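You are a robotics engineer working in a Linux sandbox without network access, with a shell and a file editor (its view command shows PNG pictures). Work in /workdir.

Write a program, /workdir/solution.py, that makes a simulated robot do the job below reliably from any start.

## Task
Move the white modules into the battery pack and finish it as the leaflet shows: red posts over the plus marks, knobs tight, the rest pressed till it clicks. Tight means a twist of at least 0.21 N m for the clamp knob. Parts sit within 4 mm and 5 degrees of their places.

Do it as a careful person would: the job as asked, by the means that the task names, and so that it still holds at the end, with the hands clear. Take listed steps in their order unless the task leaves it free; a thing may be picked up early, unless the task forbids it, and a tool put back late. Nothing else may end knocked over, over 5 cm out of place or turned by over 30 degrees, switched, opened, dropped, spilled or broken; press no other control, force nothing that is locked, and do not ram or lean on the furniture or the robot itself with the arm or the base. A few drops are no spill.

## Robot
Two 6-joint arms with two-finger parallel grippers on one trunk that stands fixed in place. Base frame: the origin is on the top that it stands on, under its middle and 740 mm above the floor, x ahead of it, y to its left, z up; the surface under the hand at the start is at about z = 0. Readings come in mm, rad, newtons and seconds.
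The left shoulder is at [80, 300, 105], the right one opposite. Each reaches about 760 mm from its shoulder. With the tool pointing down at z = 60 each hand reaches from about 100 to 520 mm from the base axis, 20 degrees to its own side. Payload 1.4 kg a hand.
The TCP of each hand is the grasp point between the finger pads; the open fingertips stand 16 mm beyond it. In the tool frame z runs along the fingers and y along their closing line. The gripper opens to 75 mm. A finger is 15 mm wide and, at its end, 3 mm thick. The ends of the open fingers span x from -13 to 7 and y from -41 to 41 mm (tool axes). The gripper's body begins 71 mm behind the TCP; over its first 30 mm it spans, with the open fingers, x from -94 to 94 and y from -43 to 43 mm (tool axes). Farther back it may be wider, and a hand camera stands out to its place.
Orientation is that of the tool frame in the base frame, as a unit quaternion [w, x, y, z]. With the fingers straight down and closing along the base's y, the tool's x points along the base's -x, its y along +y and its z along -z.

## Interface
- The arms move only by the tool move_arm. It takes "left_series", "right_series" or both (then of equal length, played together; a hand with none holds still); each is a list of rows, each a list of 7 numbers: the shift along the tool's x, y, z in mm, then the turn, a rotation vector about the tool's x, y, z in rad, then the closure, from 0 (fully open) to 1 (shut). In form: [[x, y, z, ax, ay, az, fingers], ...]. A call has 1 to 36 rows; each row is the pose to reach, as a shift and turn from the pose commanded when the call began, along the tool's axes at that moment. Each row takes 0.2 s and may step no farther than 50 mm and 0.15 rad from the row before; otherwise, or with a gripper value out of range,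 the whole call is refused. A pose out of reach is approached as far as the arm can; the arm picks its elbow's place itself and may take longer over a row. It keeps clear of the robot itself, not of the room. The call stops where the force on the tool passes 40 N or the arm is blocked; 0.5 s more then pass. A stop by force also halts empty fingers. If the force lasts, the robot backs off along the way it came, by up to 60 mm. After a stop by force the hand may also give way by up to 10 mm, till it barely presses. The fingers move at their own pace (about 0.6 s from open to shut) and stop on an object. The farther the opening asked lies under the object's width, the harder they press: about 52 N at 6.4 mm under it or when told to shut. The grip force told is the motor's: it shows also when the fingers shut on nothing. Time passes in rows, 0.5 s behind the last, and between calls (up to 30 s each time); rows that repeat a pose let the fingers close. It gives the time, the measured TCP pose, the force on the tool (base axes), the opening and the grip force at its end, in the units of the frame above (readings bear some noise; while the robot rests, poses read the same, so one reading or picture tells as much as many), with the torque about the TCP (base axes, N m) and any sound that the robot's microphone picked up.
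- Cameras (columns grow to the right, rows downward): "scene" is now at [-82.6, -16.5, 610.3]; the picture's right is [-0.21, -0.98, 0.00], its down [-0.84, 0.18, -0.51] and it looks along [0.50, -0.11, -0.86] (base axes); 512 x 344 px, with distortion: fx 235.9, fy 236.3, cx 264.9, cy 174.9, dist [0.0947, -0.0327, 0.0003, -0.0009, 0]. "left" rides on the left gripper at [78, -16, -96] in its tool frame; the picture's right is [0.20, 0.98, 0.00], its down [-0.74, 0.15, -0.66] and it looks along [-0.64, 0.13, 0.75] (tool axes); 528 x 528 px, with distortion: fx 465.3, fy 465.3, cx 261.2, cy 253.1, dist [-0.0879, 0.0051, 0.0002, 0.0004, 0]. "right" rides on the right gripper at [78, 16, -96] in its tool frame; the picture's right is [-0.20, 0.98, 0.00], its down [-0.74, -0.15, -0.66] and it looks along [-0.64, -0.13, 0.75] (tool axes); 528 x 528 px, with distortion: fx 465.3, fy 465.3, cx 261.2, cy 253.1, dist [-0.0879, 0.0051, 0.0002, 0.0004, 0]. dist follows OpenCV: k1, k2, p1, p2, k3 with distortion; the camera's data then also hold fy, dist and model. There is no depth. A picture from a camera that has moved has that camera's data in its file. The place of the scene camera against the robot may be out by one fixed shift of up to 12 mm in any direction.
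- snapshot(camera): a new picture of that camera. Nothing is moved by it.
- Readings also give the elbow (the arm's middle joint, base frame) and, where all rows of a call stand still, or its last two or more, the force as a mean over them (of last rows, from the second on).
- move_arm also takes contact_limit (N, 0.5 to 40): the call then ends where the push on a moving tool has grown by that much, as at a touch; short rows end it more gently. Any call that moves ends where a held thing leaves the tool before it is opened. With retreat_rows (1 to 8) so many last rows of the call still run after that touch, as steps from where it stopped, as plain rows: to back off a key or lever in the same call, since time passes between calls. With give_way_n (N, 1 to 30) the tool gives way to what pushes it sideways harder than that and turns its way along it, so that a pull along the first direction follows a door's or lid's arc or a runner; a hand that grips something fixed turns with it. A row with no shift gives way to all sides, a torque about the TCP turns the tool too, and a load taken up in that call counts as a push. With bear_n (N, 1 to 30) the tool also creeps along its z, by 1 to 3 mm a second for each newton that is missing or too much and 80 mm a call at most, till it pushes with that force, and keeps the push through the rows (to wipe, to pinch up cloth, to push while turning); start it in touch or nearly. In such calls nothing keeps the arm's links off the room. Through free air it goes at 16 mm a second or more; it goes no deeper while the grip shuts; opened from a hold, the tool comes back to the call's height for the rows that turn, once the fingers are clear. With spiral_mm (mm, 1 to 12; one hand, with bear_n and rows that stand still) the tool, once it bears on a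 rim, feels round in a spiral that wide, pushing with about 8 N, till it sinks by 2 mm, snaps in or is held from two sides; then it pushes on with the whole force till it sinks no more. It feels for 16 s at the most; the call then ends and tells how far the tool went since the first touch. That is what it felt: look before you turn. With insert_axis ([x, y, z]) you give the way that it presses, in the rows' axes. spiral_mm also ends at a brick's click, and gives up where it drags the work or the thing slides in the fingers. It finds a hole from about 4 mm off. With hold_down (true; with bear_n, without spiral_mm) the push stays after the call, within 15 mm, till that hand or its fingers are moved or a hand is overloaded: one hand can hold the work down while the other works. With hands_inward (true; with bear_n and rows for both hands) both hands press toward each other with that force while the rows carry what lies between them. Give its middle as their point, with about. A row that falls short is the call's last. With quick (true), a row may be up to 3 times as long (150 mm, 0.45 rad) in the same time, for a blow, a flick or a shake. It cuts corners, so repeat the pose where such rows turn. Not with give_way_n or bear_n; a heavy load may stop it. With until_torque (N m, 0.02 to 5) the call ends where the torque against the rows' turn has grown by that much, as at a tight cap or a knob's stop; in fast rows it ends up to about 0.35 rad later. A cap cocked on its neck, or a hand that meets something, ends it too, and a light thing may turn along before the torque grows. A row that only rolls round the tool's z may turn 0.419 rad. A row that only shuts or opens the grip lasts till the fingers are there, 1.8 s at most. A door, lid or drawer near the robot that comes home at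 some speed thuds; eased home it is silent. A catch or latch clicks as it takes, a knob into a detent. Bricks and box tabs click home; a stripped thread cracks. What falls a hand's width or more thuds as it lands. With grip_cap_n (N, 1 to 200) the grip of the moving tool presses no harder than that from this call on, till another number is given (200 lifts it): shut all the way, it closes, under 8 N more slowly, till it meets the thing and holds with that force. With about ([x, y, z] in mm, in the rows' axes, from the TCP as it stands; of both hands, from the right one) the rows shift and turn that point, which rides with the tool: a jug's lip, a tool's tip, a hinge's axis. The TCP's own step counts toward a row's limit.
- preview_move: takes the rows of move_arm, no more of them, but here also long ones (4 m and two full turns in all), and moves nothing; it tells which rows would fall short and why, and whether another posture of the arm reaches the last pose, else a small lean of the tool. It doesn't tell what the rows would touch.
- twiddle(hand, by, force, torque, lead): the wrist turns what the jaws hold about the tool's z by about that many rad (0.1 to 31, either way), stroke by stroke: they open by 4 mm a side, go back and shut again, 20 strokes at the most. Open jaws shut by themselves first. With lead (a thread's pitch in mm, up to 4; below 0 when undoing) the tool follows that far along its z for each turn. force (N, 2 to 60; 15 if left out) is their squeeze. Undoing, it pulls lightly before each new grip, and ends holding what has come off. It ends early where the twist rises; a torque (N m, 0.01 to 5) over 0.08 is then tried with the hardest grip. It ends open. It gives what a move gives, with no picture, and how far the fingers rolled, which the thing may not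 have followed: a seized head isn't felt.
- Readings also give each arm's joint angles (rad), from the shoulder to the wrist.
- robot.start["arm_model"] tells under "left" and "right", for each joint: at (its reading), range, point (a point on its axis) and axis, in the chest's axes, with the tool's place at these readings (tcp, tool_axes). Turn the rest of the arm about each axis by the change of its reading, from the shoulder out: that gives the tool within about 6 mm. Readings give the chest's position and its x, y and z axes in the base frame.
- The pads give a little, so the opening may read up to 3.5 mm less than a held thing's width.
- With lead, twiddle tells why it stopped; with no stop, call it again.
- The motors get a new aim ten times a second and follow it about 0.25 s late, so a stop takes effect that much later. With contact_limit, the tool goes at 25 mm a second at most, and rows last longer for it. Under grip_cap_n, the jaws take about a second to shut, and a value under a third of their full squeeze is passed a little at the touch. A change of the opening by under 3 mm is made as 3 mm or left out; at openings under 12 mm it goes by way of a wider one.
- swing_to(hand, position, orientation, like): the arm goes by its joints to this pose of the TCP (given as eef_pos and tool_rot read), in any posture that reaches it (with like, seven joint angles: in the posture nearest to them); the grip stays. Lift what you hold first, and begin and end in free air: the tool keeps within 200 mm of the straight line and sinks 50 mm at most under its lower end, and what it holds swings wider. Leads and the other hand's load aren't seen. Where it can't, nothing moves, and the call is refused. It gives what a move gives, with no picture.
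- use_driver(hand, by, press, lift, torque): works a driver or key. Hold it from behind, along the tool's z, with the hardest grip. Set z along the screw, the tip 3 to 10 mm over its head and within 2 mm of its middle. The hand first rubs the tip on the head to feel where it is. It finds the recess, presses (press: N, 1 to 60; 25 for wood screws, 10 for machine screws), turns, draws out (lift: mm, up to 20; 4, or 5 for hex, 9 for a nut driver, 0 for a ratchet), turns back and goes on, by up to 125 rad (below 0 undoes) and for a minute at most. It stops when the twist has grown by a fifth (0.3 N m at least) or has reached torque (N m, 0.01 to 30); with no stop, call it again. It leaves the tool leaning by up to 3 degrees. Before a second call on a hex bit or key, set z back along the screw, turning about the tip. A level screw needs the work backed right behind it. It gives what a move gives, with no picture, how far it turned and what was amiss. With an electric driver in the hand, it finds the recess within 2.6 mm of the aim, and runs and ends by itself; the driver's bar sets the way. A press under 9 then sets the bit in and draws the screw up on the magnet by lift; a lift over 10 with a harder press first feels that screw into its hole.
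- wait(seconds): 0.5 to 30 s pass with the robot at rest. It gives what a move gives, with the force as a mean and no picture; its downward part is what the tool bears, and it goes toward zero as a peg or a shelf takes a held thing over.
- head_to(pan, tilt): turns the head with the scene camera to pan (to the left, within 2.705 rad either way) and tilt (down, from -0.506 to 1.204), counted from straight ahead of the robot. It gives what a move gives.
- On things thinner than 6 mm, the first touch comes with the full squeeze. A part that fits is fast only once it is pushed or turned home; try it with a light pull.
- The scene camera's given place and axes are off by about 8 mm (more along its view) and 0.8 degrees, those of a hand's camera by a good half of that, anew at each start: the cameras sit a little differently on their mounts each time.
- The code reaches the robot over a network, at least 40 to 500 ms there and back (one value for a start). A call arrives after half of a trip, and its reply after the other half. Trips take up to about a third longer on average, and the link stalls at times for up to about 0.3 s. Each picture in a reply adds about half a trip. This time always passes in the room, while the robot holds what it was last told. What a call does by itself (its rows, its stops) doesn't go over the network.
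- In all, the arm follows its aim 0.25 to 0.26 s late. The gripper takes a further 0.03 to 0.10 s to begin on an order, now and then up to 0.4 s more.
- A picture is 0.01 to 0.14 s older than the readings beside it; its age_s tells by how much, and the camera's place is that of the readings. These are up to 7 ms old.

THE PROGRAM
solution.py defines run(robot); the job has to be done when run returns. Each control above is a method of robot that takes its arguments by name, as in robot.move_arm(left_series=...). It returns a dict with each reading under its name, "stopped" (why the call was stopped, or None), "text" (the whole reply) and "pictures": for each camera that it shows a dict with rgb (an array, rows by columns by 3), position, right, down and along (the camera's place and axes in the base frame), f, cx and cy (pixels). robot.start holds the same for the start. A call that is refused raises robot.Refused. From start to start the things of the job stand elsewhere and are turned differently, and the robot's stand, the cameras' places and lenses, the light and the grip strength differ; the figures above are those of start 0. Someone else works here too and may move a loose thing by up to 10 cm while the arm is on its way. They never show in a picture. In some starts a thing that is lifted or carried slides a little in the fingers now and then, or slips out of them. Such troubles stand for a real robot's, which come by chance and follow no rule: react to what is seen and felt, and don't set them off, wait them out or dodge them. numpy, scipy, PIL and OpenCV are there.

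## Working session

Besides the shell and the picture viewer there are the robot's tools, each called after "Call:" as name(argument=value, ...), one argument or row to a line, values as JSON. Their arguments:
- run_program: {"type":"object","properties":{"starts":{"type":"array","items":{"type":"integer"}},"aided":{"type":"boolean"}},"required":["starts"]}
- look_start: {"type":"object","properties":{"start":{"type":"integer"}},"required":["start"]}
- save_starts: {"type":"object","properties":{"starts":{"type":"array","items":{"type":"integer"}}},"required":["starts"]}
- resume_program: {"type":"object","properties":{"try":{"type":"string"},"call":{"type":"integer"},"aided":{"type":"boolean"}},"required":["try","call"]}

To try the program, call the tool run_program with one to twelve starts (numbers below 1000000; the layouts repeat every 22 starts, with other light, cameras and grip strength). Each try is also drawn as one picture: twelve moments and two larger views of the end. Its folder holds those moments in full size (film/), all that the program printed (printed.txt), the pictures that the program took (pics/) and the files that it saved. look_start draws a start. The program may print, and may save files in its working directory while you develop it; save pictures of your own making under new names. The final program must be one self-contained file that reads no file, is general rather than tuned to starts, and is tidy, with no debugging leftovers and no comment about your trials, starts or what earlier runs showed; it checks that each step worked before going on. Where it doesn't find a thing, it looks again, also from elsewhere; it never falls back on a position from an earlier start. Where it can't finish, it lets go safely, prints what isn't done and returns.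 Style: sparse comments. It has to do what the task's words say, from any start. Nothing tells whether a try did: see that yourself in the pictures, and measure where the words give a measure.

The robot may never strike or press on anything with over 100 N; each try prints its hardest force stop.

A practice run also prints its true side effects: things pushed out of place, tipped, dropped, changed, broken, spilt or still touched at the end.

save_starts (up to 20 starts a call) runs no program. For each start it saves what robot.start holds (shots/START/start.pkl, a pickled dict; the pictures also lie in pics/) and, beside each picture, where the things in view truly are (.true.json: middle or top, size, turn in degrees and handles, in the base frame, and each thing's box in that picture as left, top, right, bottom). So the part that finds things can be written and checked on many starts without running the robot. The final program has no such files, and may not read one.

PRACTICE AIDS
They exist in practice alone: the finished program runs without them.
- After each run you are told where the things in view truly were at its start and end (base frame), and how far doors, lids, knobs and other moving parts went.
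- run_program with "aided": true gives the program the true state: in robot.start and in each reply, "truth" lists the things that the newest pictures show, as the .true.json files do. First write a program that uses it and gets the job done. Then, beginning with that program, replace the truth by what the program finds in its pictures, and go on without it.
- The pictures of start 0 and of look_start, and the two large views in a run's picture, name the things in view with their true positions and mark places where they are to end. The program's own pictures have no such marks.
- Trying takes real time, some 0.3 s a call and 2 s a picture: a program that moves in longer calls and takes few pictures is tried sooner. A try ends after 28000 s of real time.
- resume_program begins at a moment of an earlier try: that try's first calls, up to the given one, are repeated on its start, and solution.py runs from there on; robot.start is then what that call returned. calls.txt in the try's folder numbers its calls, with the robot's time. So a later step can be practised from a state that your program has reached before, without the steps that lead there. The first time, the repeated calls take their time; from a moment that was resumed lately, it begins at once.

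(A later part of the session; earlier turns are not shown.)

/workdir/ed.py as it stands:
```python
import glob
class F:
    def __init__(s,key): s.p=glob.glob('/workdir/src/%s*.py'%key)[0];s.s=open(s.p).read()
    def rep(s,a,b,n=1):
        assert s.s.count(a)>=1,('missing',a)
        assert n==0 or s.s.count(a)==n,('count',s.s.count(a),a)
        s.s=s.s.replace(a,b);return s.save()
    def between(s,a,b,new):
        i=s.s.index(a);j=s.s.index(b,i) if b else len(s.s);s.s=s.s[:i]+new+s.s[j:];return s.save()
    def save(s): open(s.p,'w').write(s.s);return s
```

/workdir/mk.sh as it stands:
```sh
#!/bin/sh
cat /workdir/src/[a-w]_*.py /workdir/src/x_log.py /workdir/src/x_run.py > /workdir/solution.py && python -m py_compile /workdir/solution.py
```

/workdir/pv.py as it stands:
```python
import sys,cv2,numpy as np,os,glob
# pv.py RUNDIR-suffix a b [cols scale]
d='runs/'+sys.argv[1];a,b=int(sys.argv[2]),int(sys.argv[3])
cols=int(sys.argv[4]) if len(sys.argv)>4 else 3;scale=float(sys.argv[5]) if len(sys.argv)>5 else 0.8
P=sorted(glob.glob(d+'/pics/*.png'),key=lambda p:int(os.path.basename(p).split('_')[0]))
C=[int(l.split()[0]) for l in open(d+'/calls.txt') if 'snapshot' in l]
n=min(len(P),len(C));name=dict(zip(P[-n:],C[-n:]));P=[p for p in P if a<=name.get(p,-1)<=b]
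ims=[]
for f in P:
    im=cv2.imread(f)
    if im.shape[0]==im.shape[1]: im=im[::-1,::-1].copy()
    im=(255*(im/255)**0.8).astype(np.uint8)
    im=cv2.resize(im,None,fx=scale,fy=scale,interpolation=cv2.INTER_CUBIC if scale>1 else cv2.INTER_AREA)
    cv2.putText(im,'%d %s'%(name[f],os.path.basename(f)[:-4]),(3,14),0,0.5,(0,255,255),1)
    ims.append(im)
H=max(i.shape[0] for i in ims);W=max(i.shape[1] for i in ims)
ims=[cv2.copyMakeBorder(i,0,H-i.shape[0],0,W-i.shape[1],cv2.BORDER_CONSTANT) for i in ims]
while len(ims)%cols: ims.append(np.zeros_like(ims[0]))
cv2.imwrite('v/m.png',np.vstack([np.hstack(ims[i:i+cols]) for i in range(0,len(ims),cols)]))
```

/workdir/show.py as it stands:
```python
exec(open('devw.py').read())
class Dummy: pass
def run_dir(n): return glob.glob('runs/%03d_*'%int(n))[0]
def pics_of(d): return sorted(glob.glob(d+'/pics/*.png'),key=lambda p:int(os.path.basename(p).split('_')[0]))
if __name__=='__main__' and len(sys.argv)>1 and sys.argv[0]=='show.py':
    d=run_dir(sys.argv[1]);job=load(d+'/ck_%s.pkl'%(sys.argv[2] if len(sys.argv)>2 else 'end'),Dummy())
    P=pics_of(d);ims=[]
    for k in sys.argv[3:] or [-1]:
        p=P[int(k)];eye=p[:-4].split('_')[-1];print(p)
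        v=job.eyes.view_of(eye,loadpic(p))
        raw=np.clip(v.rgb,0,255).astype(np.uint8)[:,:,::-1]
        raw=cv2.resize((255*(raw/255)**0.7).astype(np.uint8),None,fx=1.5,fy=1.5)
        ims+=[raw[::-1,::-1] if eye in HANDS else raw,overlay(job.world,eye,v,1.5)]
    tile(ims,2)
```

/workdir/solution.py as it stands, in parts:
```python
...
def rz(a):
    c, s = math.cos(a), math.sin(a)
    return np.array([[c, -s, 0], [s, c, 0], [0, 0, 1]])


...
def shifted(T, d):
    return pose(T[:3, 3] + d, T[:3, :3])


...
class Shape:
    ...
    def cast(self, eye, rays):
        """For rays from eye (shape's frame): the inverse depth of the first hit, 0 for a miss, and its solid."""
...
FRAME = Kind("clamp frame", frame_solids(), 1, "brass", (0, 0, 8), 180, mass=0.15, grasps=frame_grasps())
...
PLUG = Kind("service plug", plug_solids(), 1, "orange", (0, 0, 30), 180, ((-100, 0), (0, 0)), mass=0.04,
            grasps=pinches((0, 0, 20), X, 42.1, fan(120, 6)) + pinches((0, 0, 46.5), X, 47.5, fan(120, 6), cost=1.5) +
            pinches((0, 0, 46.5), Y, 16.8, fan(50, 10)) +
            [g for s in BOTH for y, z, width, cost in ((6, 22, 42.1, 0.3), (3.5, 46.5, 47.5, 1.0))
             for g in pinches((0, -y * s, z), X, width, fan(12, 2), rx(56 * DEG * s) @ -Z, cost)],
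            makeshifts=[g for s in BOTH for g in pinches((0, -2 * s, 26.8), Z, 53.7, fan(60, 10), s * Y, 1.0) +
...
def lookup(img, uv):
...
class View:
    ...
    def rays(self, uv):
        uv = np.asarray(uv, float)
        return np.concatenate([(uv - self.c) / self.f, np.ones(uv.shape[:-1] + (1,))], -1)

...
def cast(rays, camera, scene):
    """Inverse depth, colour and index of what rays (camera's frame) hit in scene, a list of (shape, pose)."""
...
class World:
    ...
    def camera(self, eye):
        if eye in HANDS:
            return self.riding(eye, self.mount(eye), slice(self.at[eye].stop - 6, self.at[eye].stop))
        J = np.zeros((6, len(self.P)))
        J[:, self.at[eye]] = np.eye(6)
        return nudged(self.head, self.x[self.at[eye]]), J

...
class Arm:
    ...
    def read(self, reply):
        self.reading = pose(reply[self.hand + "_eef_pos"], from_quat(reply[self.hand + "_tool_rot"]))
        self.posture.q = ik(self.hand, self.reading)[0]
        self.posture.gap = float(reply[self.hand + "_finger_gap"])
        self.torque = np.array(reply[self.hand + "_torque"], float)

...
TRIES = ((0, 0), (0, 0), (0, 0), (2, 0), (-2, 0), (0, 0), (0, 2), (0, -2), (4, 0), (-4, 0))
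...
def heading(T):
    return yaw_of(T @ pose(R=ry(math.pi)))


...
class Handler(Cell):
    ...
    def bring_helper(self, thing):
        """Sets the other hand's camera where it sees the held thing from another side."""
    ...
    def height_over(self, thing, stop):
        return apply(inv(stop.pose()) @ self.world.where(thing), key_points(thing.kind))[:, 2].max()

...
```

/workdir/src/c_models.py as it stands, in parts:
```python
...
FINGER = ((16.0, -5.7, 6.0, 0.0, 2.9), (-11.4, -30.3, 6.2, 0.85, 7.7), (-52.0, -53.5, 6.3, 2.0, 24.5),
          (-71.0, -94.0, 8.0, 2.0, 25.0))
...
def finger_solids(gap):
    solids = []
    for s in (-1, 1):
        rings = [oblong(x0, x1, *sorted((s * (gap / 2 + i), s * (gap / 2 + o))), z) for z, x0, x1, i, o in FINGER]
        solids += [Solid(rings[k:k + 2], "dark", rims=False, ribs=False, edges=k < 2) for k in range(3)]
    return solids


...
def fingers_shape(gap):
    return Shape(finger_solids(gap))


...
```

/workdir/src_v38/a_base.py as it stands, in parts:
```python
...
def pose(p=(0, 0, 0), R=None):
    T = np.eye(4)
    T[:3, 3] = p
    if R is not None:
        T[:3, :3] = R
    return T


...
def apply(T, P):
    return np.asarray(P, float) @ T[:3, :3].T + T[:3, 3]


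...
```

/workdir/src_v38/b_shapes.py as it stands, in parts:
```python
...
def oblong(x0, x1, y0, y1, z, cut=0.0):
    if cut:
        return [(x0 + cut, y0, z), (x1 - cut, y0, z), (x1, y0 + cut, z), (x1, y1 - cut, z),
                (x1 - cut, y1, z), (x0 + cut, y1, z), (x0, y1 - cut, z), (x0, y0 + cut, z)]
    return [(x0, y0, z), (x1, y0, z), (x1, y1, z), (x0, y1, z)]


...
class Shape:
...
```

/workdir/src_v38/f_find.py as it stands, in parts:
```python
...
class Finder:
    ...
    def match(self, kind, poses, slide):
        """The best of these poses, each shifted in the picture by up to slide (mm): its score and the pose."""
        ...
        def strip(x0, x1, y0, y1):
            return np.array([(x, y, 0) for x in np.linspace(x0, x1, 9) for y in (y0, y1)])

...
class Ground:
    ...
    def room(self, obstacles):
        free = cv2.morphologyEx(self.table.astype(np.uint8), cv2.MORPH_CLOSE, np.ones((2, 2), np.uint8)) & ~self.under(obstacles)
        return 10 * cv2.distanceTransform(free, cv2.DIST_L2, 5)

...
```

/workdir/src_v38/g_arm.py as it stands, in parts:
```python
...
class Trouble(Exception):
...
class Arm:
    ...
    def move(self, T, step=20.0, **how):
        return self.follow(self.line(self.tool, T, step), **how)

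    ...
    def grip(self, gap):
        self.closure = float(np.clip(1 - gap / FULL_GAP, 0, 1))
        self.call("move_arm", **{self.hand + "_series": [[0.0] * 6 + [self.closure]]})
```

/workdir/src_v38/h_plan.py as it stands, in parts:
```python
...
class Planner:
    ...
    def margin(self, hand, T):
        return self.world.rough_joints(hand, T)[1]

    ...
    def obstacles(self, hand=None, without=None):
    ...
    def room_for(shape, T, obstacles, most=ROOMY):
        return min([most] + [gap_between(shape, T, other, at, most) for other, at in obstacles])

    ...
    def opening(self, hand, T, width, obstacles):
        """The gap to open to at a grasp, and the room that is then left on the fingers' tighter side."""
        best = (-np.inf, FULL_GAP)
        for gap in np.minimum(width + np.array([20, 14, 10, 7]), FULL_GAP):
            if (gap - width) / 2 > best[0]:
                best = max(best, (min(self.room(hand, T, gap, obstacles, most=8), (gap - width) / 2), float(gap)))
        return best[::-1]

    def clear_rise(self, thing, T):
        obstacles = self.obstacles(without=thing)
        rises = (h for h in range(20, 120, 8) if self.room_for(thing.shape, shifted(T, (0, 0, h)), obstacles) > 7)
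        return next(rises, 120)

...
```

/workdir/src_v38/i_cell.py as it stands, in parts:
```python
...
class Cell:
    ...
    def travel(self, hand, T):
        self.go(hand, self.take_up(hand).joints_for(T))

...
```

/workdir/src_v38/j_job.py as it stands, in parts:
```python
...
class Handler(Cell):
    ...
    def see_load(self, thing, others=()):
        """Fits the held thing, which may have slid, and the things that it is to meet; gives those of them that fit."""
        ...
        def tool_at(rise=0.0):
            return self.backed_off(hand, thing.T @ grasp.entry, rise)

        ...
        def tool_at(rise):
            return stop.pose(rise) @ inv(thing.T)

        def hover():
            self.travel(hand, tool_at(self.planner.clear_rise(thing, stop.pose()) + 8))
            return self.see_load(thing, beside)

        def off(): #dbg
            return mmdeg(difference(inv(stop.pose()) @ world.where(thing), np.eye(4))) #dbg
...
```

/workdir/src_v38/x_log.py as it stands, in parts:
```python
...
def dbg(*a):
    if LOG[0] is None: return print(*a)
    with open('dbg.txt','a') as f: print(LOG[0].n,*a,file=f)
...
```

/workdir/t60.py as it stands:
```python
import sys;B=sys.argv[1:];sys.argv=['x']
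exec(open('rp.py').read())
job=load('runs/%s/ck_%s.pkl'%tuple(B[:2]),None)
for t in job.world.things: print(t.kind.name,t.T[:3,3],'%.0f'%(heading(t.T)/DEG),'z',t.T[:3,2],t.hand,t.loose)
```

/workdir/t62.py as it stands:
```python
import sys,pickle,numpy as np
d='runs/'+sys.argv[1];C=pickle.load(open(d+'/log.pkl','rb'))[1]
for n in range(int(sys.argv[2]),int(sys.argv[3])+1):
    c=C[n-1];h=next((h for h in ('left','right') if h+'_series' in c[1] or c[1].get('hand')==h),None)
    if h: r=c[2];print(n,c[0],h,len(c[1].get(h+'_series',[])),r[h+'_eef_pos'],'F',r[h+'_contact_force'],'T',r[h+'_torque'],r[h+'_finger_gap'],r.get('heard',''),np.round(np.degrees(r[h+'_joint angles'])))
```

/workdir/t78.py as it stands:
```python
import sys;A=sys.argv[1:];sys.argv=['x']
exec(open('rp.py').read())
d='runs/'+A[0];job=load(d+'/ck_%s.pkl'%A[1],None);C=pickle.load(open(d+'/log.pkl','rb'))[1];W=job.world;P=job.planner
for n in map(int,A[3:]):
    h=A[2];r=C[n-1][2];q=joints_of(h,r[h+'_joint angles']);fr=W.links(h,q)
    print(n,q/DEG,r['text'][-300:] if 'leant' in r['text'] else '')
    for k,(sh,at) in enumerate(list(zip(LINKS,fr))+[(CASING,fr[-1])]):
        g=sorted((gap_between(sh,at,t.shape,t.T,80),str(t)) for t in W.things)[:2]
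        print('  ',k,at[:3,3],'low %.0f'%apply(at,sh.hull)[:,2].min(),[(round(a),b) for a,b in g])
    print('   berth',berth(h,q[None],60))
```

View /workdir/v/m.png

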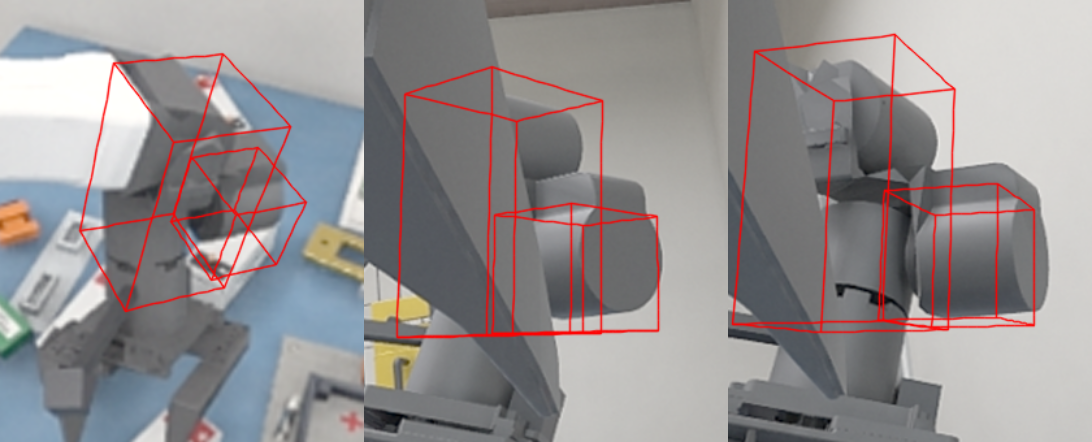

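```bash
cd /workdir; python - <<'EOF'
from ed import F
F('c').rep("(-60, 28, 30, 44, 104)","(-62, 34, 30, 30, 104)")
EOF
./mk.sh; export OMP_NUM_THREADS=1 OPENBLAS_NUM_THREADS=1; ls runs/037_start30/ck_33*; python t78.py 037_start30 3372 left 3374 3376 | cut -c1-120 | grep -v "^[a-z]"; python t62.py 039_start106 701 728; python rp.py 039_start106 701 709 703 705 707 | cut -c1-200
```

```text
runs/037_start30/ck_3306.pkl
runs/037_start30/ck_3315.pkl
runs/037_start30/ck_3327.pkl
runs/037_start30/ck_3336.pkl
runs/037_start30/ck_3339.pkl
runs/037_start30/ck_3352.pkl
runs/037_start30/ck_3360.pkl
runs/037_start30/ck_3372.pkl
runs/037_start30/ck_3377.pkl
runs/037_start30/ck_3387.pkl
runs/037_start30/ck_3397.pkl
3374 [-87.78   5.33 130.41  44.52 -48.2   95.23] 
   0 [ 60. 300. 105.] low 0 [(80, 'black cap'), (80, 'busbar link')]
   1 [ 60.82 280.02 105.  ] low 72 [(80, 'black cap'), (80, 'busbar link')]
   2 [ 61.88 254.42 367.75] low 182 [(80, 'black cap'), (80, 'busbar link')]
   3 [ 70.65  41.51 232.77] low 125 [(80, 'black cap'), (80, 'busbar link')]
   4 [ 70.92  34.98 159.06] low 109 [(80, 'black cap'), (80, 'busbar link')]
   5 [ 70.92  34.98 159.06] low 85 [(80, 'black cap'), (80, 'busbar link')]
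   6 [222.18  28.98  77.34] low 47 [(79, 'black cap'), (80, 'busbar link')]
   berth [28.48]
3376 [-90.13   8.48 134.3   37.01 -54.61  92.07]  1.005, 1.3, 1.585, -0.009]
   0 [ 60. 300. 105.] low 0 [(80, 'black cap'), (80, 'busbar link')]
   1 [ 60. 280. 105.] low 70 [(80, 'black cap'), (80, 'busbar link')]
   2 [ 60.01 239.97 365.95] low 156 [(80, 'black cap'), (80, 'busbar link')]
   3 [ 60.05  45.06 205.84] low 98 [(68, 'cell monitor'), (80, 'black cap')]
   4 [ 60.05  37.93 132.19] low 82 [(80, 'black cap'), (80, 'busbar link')]
   5 [ 60.05  37.93 132.19] low 60 [(80, 'black cap'), (80, 'busbar link')]
   6 [219.33  29.17  67.8 ] low 22 [(56, 'chassis'), (63, 'cell monitor')]
   berth [10.48]
701 move_arm left 10 [456.5, 196.1, 63.6] F [-1.0, 0.4, -0.9] T [0.01, 0.01, -0.03] 63.2  [ 21.  34.   0.  74.  71.  91. -73.]
702 move_arm left 36 [444.2, 236.0, 123.2] F [6.3, 1.2, 1.0] T [0.06, 0.04, -0.05] 75.0  [-9. 30.  0. 78. 78. 57. 74.]
703 move_arm left 9 [445.2, 236.3, 64.0] F [1.1, -0.2, 0.3] T [-0.03, 0.02, -0.06] 75.0  [-10.  33.   0.  88.  66.  57.  74.]
705 move_arm left 6 [443.9, 218.4, 31.8] F [-1.4, -0.6, -0.6] T [0.03, 0.01, 0.01] 75.0  [-7. 34.  0. 94. 57. 56. 77.]
707 move_arm left 7 [448.0, 207.7, 17.1] F [2.2, 2.9, 4.9] T [0.72, 0.3, -0.2] 75.0  [-5. 35.  0. 96. 53. 56. 80.]
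709 move_arm left 21 [449.3, 208.2, 133.9] F [1.1, -0.2, -0.3] T [0.0, 0.02, -0.02] 75.0  [-6. 29.  0. 78. 77. 56. 80.]
710 move_arm left 9 [444.3, 238.6, 61.9] F [-1.2, -0.7, -0.3] T [0.0, -0.01, 0.01] 63.0  [-10.  34.   0.  88.  66.  57.  73.]
712 move_arm left 6 [445.2, 218.5, 33.8] F [-0.9, 0.0, -0.9] T [-0.01, 0.03, -0.02] 63.0  [-7. 34.  0. 93. 58. 56. 77.]
714 move_arm left 8 [447.2, 204.3, 18.1] F [1.0, 1.2, 5.5] T [0.61, 0.21, -0.13] 63.0  [-5. 35.  0. 96. 53. 56. 80.]
716 move_arm left 6 [447.4, 204.1, 18.0] F [2.4, 2.6, 5.8] T [0.63, 0.3, -0.2] 62.8  [-5. 35.  0. 96. 53. 56. 80.]
717 move_arm left 6 [447.4, 204.0, 18.1] F [3.8, 2.1, 5.6] T [0.64, 0.27, -0.16] 62.8  [-5. 35.  0. 96. 53. 56. 80.]
718 move_arm left 6 [447.3, 203.9, 18.1] F [2.2, 2.6, 6.1] T [0.74, 0.26, -0.21] 63.0  [-5. 35.  0. 96. 52. 56. 80.]
719 move_arm left 21 [449.0, 204.6, 132.7] F [3.4, 1.0, 0.8] T [0.03, 0.07, 0.03] 63.0  [-5. 29.  0. 79. 76. 56. 80.]
720 move_arm left 36 [454.2, 246.3, 63.9] F [-0.4, 1.5, 2.0] T [0.03, 0.1, -0.01] 63.0  [ -3.  29.   0.  85.  70.  50. -99.]
721 move_arm left 4 [450.8, 247.9, 59.1] F [0.4, -0.4, 0.5] T [0.01, 0.0, 0.03] 63.0  [ -3.  29.   0.  85.  69.  50. -99.]
723 move_arm left 6 [451.6, 221.4, 32.6] F [-2.6, -1.0, -1.1] T [-0.04, -0.05, 0.0] 63.0  [  1.  29.   0.  92.  59.  50. -93.]
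725 move_arm left 7 [451.6, 202.1, 15.0] F [-1.9, 0.0, -1.0] T [-0.01, -0.06, 0.01] 63.0  [  4.  30.   0.  95.  52.  50. -90.]
727 move_arm left 1 [451.9, 202.3, 15.2] F [0.3, 0.5, 0.3] T [0.01, -0.03, -0.01] 55.0  [  4.  30.   0.  95.  52.  50. -90.]
728 move_arm left 6 [452.1, 202.5, 35.7] F [-1.6, -0.2, -1.6] T [-0.01, -0.05, 0.0] 55.0  [  4.  28.   0.  92.  56.  50. -90.]
701 costs [2.8]
701 pick cell monitor left lean 36 gap 75 [457.7  164.76  10.9 ] 
701 left 10 tool [460.2  197.96  62.18] z [ -0.1  -0.1 -10. ] F [-1.0, 0.4, -0.9] gap 63.2 q [-21.08  33.96  74.57  71.13  -1.23  72.9 ]
702 left 36 tool [457.01 237.64 129.88] z [-0.05 -5.87 -8.09] F [6.3, 1.2, 1.0] gap 75.0 q [  9.41  30.45  78.32  78.5   33.01 -73.51]
703 left 9 tool [458.28 238.19  70.44] z [-0.02 -5.93 -8.06] F [1.1, -0.2, 0.3] gap 75.0 q [  9.56  33.15  88.01  65.99  33.38 -73.8 ]
704 snapshot
705 left 6 tool [457.83 220.72  38.62] z [-0.   -5.92 -8.06] F [-1.4, -0.6, -0.6] gap 75.0 q [  7.    34.34  93.81  57.27  33.6  -77.21]
706 snapshot
707 left 7 tool [461.33 209.52  23.74] z [ 0.06 -5.89 -8.08] F [2.2, 2.9, 4.9] gap 75.0 q [  5.36  35.5   95.46  52.72  33.64 -79.63]
Mishap: the fingers do not get round the cell monitor
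708 TROUBLE the fingers do not get round the cell monitor
708 snapshot
709 costs [5.4]
709 pick cell monitor left lean 36 gap 63 [458.65 166.2   10.06] 
709 left 21 tool [461.6  210.52 141.06] z [ 0.03 -5.9  -8.08] F [1.1, -0.2, -0.3] gap 75.0 q [  5.41  29.05  77.98  76.99  33.6  -79.65]
```

View /workdir/v/m.png

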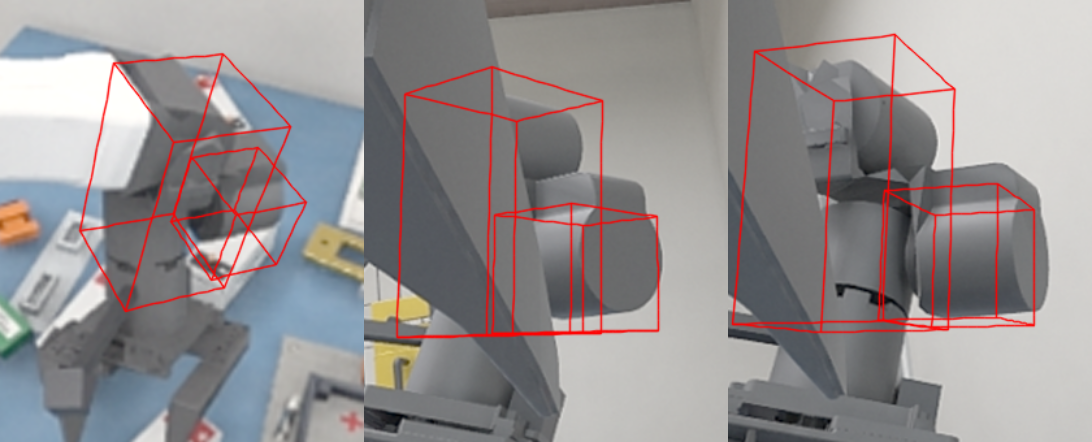

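```bash
cd /workdir; export OMP_NUM_THREADS=1 OPENBLAS_NUM_THREADS=1; python t60.py 039_start106 701 | grep -i "stand\|plug\|monitor\|rest\|rack\|missing"; python t78.py 039_start106 701 left 707 714 | grep "^   [3-6]"; python t60.py 039_start109 787 | grep -i "stand\|plug\|monitor\|rest\|rack\|missing"; python t62.py 039_start109 787 800; python t78.py 039_start109 787 left 792 | grep "^   [3-6]"; python pv.py 039_start106 690 726 4 0.6
```

```text
spacer rack [ 481.05 -456.77   -0.24] -154 z [-0.  0.  1.] None False
frame rest [ 508.48 -152.93   -0.24] 3 z [-0. -0.  1.] None False
service plug [281.5  351.56  16.89] -111 z [-0.92  0.36 -0.16] None True
plug stand [369.06 282.16   0.11] -176 z [ 0. -0.  1.] None False
cell monitor [457.7  164.76  10.9 ] 180 z [0. 1. 0.] None True
   3 [455.22 342.65 203.25] low 91 [(80, 'black cap'), (80, 'busbar link')]
   4 [448.74 341.95 129.54] low 81 [(80, 'black cap'), (80, 'busbar link')]
   5 [448.74 341.95 129.54] low 51 [(36, 'plug stand'), (80, 'black cap')]
   6 [448.27 207.4   22.37] low 13 [(14, 'plug stand'), (59, 'cell monitor')]
   3 [455.35 339.47 204.01] low 92 [(80, 'black cap'), (80, 'busbar link')]
   4 [449.02 338.84 130.28] low 82 [(80, 'black cap'), (80, 'busbar link')]
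   5 [449.02 338.84 130.28] low 52 [(36, 'plug stand'), (80, 'black cap')]
   6 [448.07 204.31  23.07] low 13 [(13, 'plug stand'), (58, 'cell monitor')]
spacer rack [505.49 -97.51  -0.07] -2 z [-0. -0.  1.] None False
frame rest [496.09 249.04  -0.35] -168 z [-0.  0.  1.] None False
cell monitor [271.07 336.31  11.87] -25 z [-0.    0.01  1.  ] None False
service plug [322.94   5.06  17.24] -60 z [-0.85 -0.49 -0.17] None True
plug stand [365.86 684.36   0.27] 74 z [0. 0. 1.] None False
787 move_arm left 11 [242.0, -25.0, 73.0] F [0.2, -1.0, 0.5] T [0.05, -0.04, 0.03] 67.0  [ 82.  20.   0. 107.  52. 127. -92.]
788 move_arm left 10 [232.7, -46.8, 80.8] F [-0.4, 0.1, -1.0] T [-0.02, -0.02, -0.03] 67.0  [ 83.  41.   0.  75.  81. 126. -60.]
790 move_arm left 6 [249.9, -32.8, 47.9] F [0.3, -0.1, 0.0] T [-0.02, 0.02, -0.01] 67.0  [ 81.  40.   0.  84.  71. 128. -63.]
792 move_arm left 9 [265.5, -22.6, 27.7] F [-1.5, -2.1, 2.7] T [-0.26, 0.25, -0.17] 67.0  [ 78.  40.   0.  89.  64. 129. -66.]
794 move_arm left 10 [264.7, -16.7, 151.1] F [-0.3, 0.3, 0.1] T [0.03, -0.01, 0.02] 67.0  [ 78.  28.   0.  79.  82. 129. -66.]
795 move_arm left 9 [235.0, -40.3, 79.6] F [0.1, 0.3, -0.6] T [-0.03, 0.0, 0.01] 54.1  [ 82.  38.   0.  78.  78. 124. -62.]
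797 move_arm left 6 [253.1, -29.0, 50.5] F [-1.0, -0.1, -0.7] T [0.0, 0.01, -0.01] 54.1  [ 79.  37.   0.  86.  69. 125. -65.]
799 move_arm left 6 [254.8, -31.9, 52.2] F [-0.3, 2.0, -0.8] T [-0.04, 0.01, -0.04] 54.1  [ 79.  38.   0.  85.  69. 125. -65.]
800 move_arm left 9 [271.0, -20.3, 23.6] F [0.4, 0.8, -0.3] T [0.02, 0.01, -0.03] 54.1  [ 76.  38.   0.  91.  61. 125. -69.]
   3 [ 144.57 -109.6   193.83] low 69 [(80, 'black cap'), (80, 'busbar link')]
   4 [140.74 -91.03 122.3 ] low 69 [(80, 'black cap'), (80, 'busbar link')]
   5 [140.74 -91.03 122.3 ] low 45 [(80, 'black cap'), (80, 'busbar link')]
   6 [263.38 -21.16  23.99] low 7 [(64, 'service plug'), (80, 'black cap')]
```

View /workdir/v/m.png

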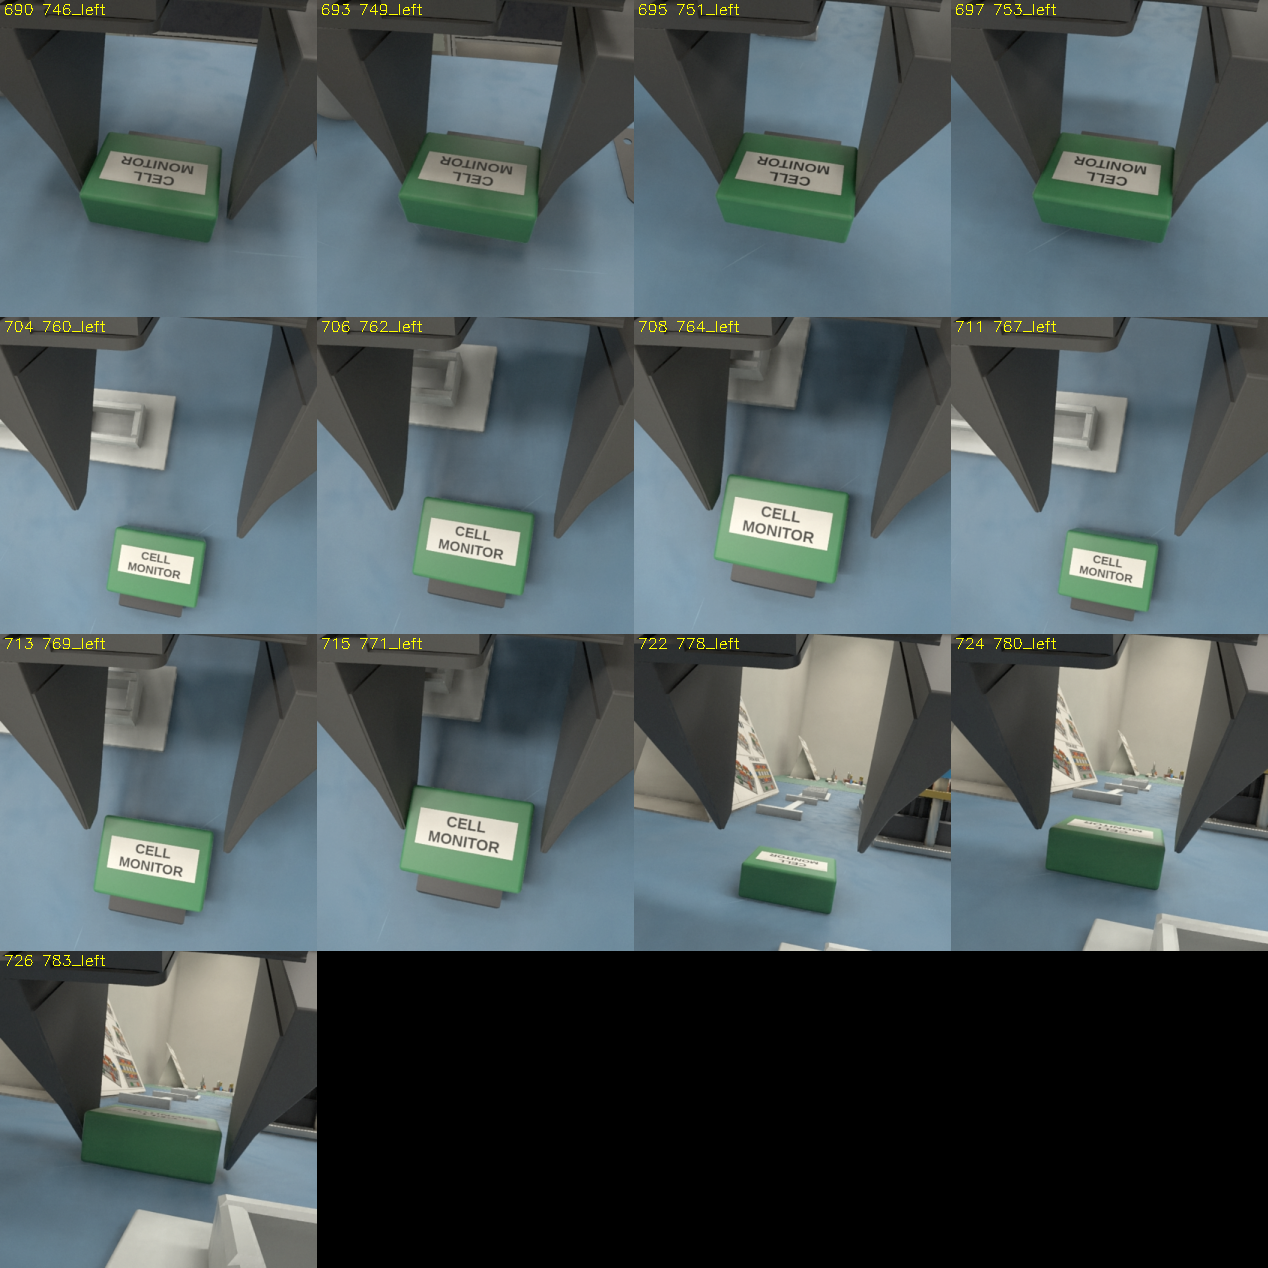

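```bash
cd /workdir; export OMP_NUM_THREADS=1 OPENBLAS_NUM_THREADS=1; cat > t80.py <<'EOF'
import glob,re,collections
S=collections.defaultdict(list)
for f in sorted(glob.glob('runs/03[0-69]*/dbg.txt')):
    L=[l for l in open(f)];cur=None
    for l in L:
        m=re.match(r'(\d+) pick (.*) (left|right) lean (\d+) gap (\d+)',l)
        if m: cur=m
        elif cur and ('at grasp' in l or 'TROUBLE' in l):
            bad='get round' in l or 'held up' in l
            if bad: print(f.split('/')[1],cur.group(0),l.strip()[-50:])
            if 'at grasp' in l or bad: S[cur.group(2),int(cur.group(4))//3*3].append(bad)
            cur=None
for k in sorted(S):
    if k[1]>=30: print(k,len(S[k]),sum(S[k]))
EOF
python t80.py; python rp.py 039_start109 787 793 | cut -c1-200
```

```text
036_start103 784 pick service plug right lean 48 gap 62 UBLE the fingers do not get round the service plug
036_start103 812 pick service plug left lean 48 gap 62 UBLE the fingers do not get round the service plug
036_start103 839 pick service plug left lean 36 gap 68 UBLE the fingers do not get round the service plug
036_start89 700 pick service plug right lean 48 gap 62 UBLE the fingers do not get round the service plug
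036_start89 730 pick service plug right lean 48 gap 62 UBLE the fingers do not get round the service plug
036_start93 557 pick busbar link right lean 30 gap 34 566 TROUBLE the right arm is held up
036_start94 338 pick clamp knob left lean 0 gap 49 341 TROUBLE the left arm is held up
036_start94 756 pick service plug left lean 36 gap 68 UBLE the fingers do not get round the service plug
036_start94 781 pick service plug left lean 48 gap 62 UBLE the fingers do not get round the service plug
036_start94 808 pick service plug left lean 36 gap 68 814 TROUBLE the left arm is held up
036_start94 833 pick service plug left lean 36 gap 68 UBLE the fingers do not get round the service plug
036_start98 557 pick busbar link right lean 10 gap 40 OUBLE the fingers do not get round the busbar link
036_start98 717 pick service plug left lean 48 gap 62 UBLE the fingers do not get round the service plug
036_start98 747 pick service plug left lean 48 gap 62 UBLE the fingers do not get round the service plug
036_start98 776 pick service plug left lean 48 gap 62 UBLE the fingers do not get round the service plug
036_start98 805 pick service plug left lean 48 gap 62 UBLE the fingers do not get round the service plug
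039_start106 701 pick cell monitor left lean 36 gap 75 UBLE the fingers do not get round the cell monitor
039_start106 709 pick cell monitor left lean 36 gap 63 UBLE the fingers do not get round the cell monitor
039_start109 787 pick service plug left lean 40 gap 68 UBLE the fingers do not get round the service plug
('black cap', 36) 6 0
('busbar link', 30) 11 1
('busbar link', 33) 3 0
('busbar link', 39) 4 0
('busbar link', 42) 4 0
('busbar link', 48) 4 0
('cell monitor', 30) 3 0
('cell monitor', 36) 15 2
('cell monitor', 39) 4 0
('cell monitor', 42) 6 0
('cell monitor', 45) 2 0
('clamp frame', 30) 4 0
('clamp frame', 33) 1 0
('clamp knob', 36) 2 0
('cooling spacer', 30) 25 0
('cooling spacer', 39) 25 0
('module', 30) 5 0
('module', 39) 5 0
('module', 48) 4 0
('module', 51) 1 0
('module', 54) 3 0
('red cap', 36) 5 0
('service plug', 30) 3 0
('service plug', 36) 10 4
('service plug', 39) 4 1
('service plug', 42) 9 0
('service plug', 45) 4 0
('service plug', 48) 18 9
787 costs [6.6]
787 pick service plug left lean 40 gap 68 [322.94   5.06  17.24] 
787 left 11 tool [245.92 -24.16  67.09] z [ 6.    0.88 -7.95] F [0.2, -1.0, 0.5] gap 67.0 q [-82.03  20.06 106.98  51.86 -37.    91.8 ]
788 left 10 tool [236.83 -45.84  75.12] z [ 5.58  3.23 -7.64] F [-0.4, 0.1, -1.0] gap 67.0 q [-82.94  40.9   74.73  80.96 -36.11  59.83]
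789 snapshot
790 left 6 tool [254.2  -31.69  42.67] z [ 5.71  3.24 -7.54] F [0.3, -0.1, 0.0] gap 67.0 q [-80.54  40.22  84.12  70.83 -37.72  62.48]
791 snapshot
792 left 9 tool [270.09 -21.23  22.7 ] z [ 5.73  3.27 -7.51] F [-1.5, -2.1, 2.7] gap 67.0 q [-78.18  40.17  89.28  64.24 -38.56  65.97]
Mishap: the fingers do not get round the service plug
793 TROUBLE the fingers do not get round the service plug
793 snapshot
```

```bash
cd /workdir; export OMP_NUM_THREADS=1 OPENBLAS_NUM_THREADS=1; cat > e2.py <<'EOF'
from ed import F
F('c').rep('''def finger_solids(gap):
    solids = []
    for s in (-1, 1):
        rings = [oblong(x0, x1, *sorted((s * (gap / 2 + i), s * (gap / 2 + o))), z) for z, x0, x1, i, o in FINGER]
''','''def finger_solids(gap, outline=FINGER):
    solids = []
    for s in (-1, 1):
        rings = [oblong(x0, x1, *sorted((s * (gap / 2 + i), s * (gap / 2 + o))), z) for z, x0, x1, i, o in outline]
''')
F('c').rep('''    return Shape(finger_solids(gap))
''','''    """The room that the fingers take up, their hollow backs filled in."""
    return Shape(finger_solids(gap, [(z, min(x0, z - 20) if z < 0 else x0, *rest) for z, x0, *rest in FINGER]))
''')
F('h').rep('''            if (gap - width) / 2 > best[0]:
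                best = max(best, (min(self.room(hand, T, gap, obstacles, most=8), (gap - width) / 2), float(gap)))
        return best[::-1]
''','''            fingers, inside = fingers_shape(round(gap)), (gap - width) / 2
            if inside > best[0]:
                above = apply(T, fingers.hull)[:, 2].min() + 4
                best = max(best, (min(self.room_for(fingers, T, obstacles, 8), above, inside), float(gap)))
        return best[1], min(best[0], self.room(hand, T, best[1], obstacles, most=8))
''')
F('j').rep('''        arm.grip(gap)
        arm.move(self.backed_off''','''        arm.grip(gap)
        if arm.posture.gap < gap - 4:
            dbg('OPENING BLOCKED', gap, arm.posture.gap) #dbg
            arm.grip(max(arm.posture.gap - 3, thing.width + 3))
        arm.move(self.backed_off''')
F('j').between('''        def hover():''','''        def off(): #dbg''','''        def hover():
            self.travel(hand, tool_at(self.planner.clear_rise(thing, stop.pose()) + 8))
            return self.see_load(thing, beside)

        def look_again():
            self.see_load(thing, beside)
            if self.planner.margin(hand, tool_at(0)) < 0.01 or self.planner.opening(hand, tool_at(0), thing.width, self.planner.obstacles())[1] < -2:
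                raise Trouble(f"the {thing} has shifted in the fingers")
            if stop.base and thing.unseen > 2:
                raise Trouble(f"the {thing} does not hang as it should")

''')
EOF
cat ed.py; grep -n "def enter" -A50 src/j_job.py | head -5; cat t76.py
```

```text
import glob
class F:
    def __init__(s,key): s.p=glob.glob('/workdir/src/%s*.py'%key)[0];s.s=open(s.p).read()
    def rep(s,a,b,n=1):
        assert s.s.count(a)>=1,('missing',a)
        assert n==0 or s.s.count(a)==n,('count',s.s.count(a),a)
        s.s=s.s.replace(a,b);return s.save()
    def between(s,a,b,new):
        i=s.s.index(a);j=s.s.index(b,i) if b else len(s.s);s.s=s.s[:i]+new+s.s[j:];return s.save()
    def save(s): open(s.p,'w').write(s.s);return s
157:    def enter(self, thing, stop, has_entered):
158-        """Lowers the held thing onto a stop, looking and aiming anew till it has gone in."""
159-        hand, world = thing.hand, self.world
160-        arm = self.take_up(hand)
161-        beside = [stop.base] + [t for t in world.things if stop.seat and t.kind.mass and not t.loose] if stop.base else []
# t76.py RUN: find_ends over the frame step of a logged run (replay)
import sys;B=sys.argv[1:];sys.argv=['x']
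exec(open('rp.py').read())
for run in B:
    L=[l.split() for l in open('runs/%s/dbg.txt'%run)]
    a=[int(l[0]) for l in L if l[1:4]==['pick','clamp','frame']]
    if not a: continue
    cks=sorted(int(os.path.basename(p)[3:-4]) for p in glob.glob('runs/%s/ck_[0-9]*.pkl'%run))
    ck=max(c for c in cks if c<=a[0]);end=min([int(l[0]) for l in L if l[1:4]==['pick','clamp','knob']]+[ck+60])
    out=[]
    fe=Eyes.find_ends
    import io,contextlib
    buf=io.StringIO()
    with contextlib.redirect_stdout(buf):
        try: replay(run,ck,end)
        except Exception as e: print('EXC',e)
    print(run,' | '.join(l.replace('ends ','').replace(' gain','') for l in buf.getvalue().splitlines() if 'ends' in l or 'DIVERGED' in l or 'EXC' in l))
```

```bash
cd /workdir; export OMP_NUM_THREADS=1 OPENBLAS_NUM_THREADS=1; python - <<'EOF'
s=open('e2.py').read()
s=s[:s.index("F('j').between(")]
s+='''
F('j').between("""        def hover():""","""        def off(): #dbg""","""        def hover():
            self.travel(hand, tool_at(self.planner.clear_rise(thing, stop.pose()) + 8))
            return self.see_load(thing, beside)

        def mind_hold():
            room = self.planner.opening(hand, tool_at(0), thing.width, self.planner.obstacles())[1]
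            if room < -2 or self.planner.margin(hand, tool_at(0)) < 0.01:
                raise Trouble(f"the {thing} has shifted in the fingers")
            if stop.base and thing.unseen > 2:
                raise Trouble(f"the {thing} does not hang as it should")

""")
F('j').between("""        arm.push_at = apply(thing.T, thing.shape.middle)""","""            if stop.base:
                arm.settle""","""        if thing.kind is FRAME:
            self.bring_helper(thing)
            self.see_load(thing, beside)
            arm.move(tool_at(self.height_over(thing, stop)), 10)
        arm.push_at = apply(thing.T, thing.shape.middle)
        for attempt, (ahead, aside) in enumerate(TRIES):
            mind_hold()
            aim = rz(heading(arm.tool)) @ (ahead, aside, 0) * (0.7 if thing.kind is FRAME else 1)
            arm.move(shifted(tool_at(stop.mouth + 5), aim), 10)
            if attempt == (0 if stop.cost or thing.kind is PLUG and stop.base or thing.unseen else 1):
                self.bring_helper(thing)
            self.see_load(thing, beside)
            mind_hold()
""")
F('f').rep("""        free = (cast(view.rays(uv), camera, others)[0] * Q[:, 2] < 1.01) * lookup(view.valid, uv) * (Q[:, 2] > 40)
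        brass""","""        steep = -Q @ camera[2, :3] > 0.55 * np.linalg.norm(Q, axis=1)
        free = (cast(view.rays(uv), camera, others)[0] * Q[:, 2] < 1.01) * lookup(view.valid, uv) * (Q[:, 2] > 40) * steep
        brass""")
'''
open('e2.py','w').write(s)
EOF
cp -r src src_v39; cp solution.py sol_old.py; python - <<'EOF'
from ed import F
F('f').rep("""        free = (cast(view.rays(uv), camera, others)[0] * Q[:, 2] < 1.01) * lookup(view.valid, uv) * (Q[:, 2] > 40)
        brass""","""        steep = -Q @ camera[2, :3] > 0.55 * np.linalg.norm(Q, axis=1)
        free = (cast(view.rays(uv), camera, others)[0] * Q[:, 2] < 1.01) * lookup(view.valid, uv) * (Q[:, 2] > 40) * steep
        brass""")
EOF
./mk.sh; grep -h "ends" runs/039_*/dbg.txt | awk '$5>2' | head -20; python t76.py 039_start104 039_start105 039_start106 039_start108 039_start109 039_start110 037_start10 037_start26 037_start30 037_start38 2>&1 | cut -c1-300
```

```text
299 ends 24 gain 2.6
301 ends 32 gain 6.0
314 ends -32 gain 27.6
039_start104 322 0 0.0 | 324 0 0.0 | 337 0 0.0 | 347 0 0.0
039_start105 299 0 0.0 | 301 0 0.0 | DIVERGED at 304 snapshot move_arm
039_start106 288 0 0.0 | 290 0 0.0 | 301 0 0.0 | 310 0 0.0
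039_start108 279 0 0.0 | 281 0 0.0 | 293 -4 0.6 | 303 0 0.0
039_start109 310 0 0.0 | 312 0 0.0 | 325 -4 0.2 | 335 0 0.0
039_start110 287 0 0.0 | 289 0 0.0 | 301 0 0.0 | 303 0 0.0 | 316 0 0.0 | 318 0 0.0 | 333 0 0.0 | 345 0 0.0
037_start10 DIVERGED at 2126 snapshot move_arm
037_start26 DIVERGED at 723 snapshot move_arm
037_start30 DIVERGED at 1602 snapshot move_arm
037_start38 380 0 0.0 | 382 0 0.0 | DIVERGED at 390 swing_to move_arm
```

```bash
cd /workdir; export OMP_NUM_THREADS=1 OPENBLAS_NUM_THREADS=1; python - <<'EOF'
s=open('e2.py').read()
open('e2.py','w').write(s[:s.index("F('f').rep(")])
EOF
python e2.py && ./mk.sh; cp s0.txt s0_old.txt; cp s1.txt s1_old.txt; (python sim.py 0 > s0.txt 2>&1 &  python sim.py 1 > s1.txt 2>&1; wait); cat s0.txt s1.txt | sed 's/missing \[\]//' | cut -c1-260
```

```text
22 missing ['black cap'] modu 0R 0L 3LtR 7LtR | spac 0R 0R 0R 0R 1R | fram 1R | knob 1R 1R | link 1R 1R 9*RtR | cap 0R | cap  | moni 8LuR | plug 8LsL 6s
24  modu 0L 0L 3LtL 3L | spac 1L 2L 2L 3RtL 4RtL | fram 1L | knob 1L 4RtL | link 0L 1L 4RtL | cap 2R | cap 3RtL | moni 8LuL | plug 10LtL 11s
27  modu 0L 0L 0L 1L | spac 0R 0R 0R 1R 2R | fram 1L | knob 0R 4RtL | link 1R 4RtR 7*RtL | cap 2R | cap 0R | moni 6LsL | plug 8LtL 7s
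33 missing ['busbar link'] modu 0L 1L 4LtL 11*LtL | spac 1R 2R 2R 2L 3RtL | fram 1L | knob 1L 8RtR | link 1L 1L | cap 1R | cap 0L | moni 11LtLsL | plug 6L 7s
36  modu 0L 0L 0L drag0/119 4L | spac 0L 1L 2L 3RtL 3L | fram 1L | knob 2L 4RtL | link 0L 0L 4L | cap 0L | cap 4RtL | moni 11*LuL | plug 9LuL 8s
41  modu 0L 0L 0L 11*LtL | spac 0L 1L 1L 4RtL 4RtL | fram 1L | knob 3L 4RtL | link 1L 4RtL 8*LtL | cap 1R | cap 0L | moni NONE(191,570,11) | plug 15*LtL 9s
6 missing ['busbar link'] modu 0L 0L 1L 4LtL | spac 1R 1R 1L 2R 3RtL | fram 1L | knob 1R 4RtL | link 1R 3R | cap 0L | cap 0L | moni 14LtLuL | plug 11LtLsL 14s
23 missing ['plug stand'] modu 0R 0R 3LtR 11*LtR | spac 0R 0R 1R 1R 1R | fram 17*RtR | knob 1R 7RtL | link 1R 1R 1R | cap 0R | cap 0R | moni 11*LuR | plug 14LtRuR 23s
26  modu 0L 0L 2L 4LtR | spac 0R 0R 0R 1R 1R | fram 1R | knob 1R 4RtL | link 0R 0R 1R | cap 1R | cap 0R | moni 6LsL | plug 5L 2s
30  modu 0L 0L 2L 4LtR | spac 0R 0R 0R 1R 2R | fram 1R | knob 0R 7RtL | link 0R 1R 5RtR | cap 0R | cap 0R | moni 8LtL | plug 3L 6s
34  modu 0R 0R 3LtR 3LtR | spac 0R 0R 0R 1R 1R | fram 1R | knob 1R 1R | link 0R 1R 1R | cap 0R | cap 1R | moni 12LtR | plug 14LtLuR 16s
38  modu 0L 0L 0L drag0/119 8*LtL | spac 1R 2L 2R 2L 3RtL | fram 1L | knob 3RtL 4R | link 0L 2R 3RtL | cap 0R | cap 3RtL | moni 8LuL | plug 5L 6s
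3  modu 0L 0L 3LtL 3LtR | spac 0R 1R 1R 3RtL 3RtL | fram 1L | knob 0L 2R | link 1R 1R 4RtL | cap 1R | cap 1R | moni 12*LtR | plug 5L 4s
10 missing ['busbar link', 'clamp knob'] modu 0L 0L 0L 2L | spac 0R 0R 0R 1R 1R | fram 1L | knob 4RtR | link 0R 1R | cap 1R | cap 0R | moni 8LuR | plug 12LtLsL 7s
```

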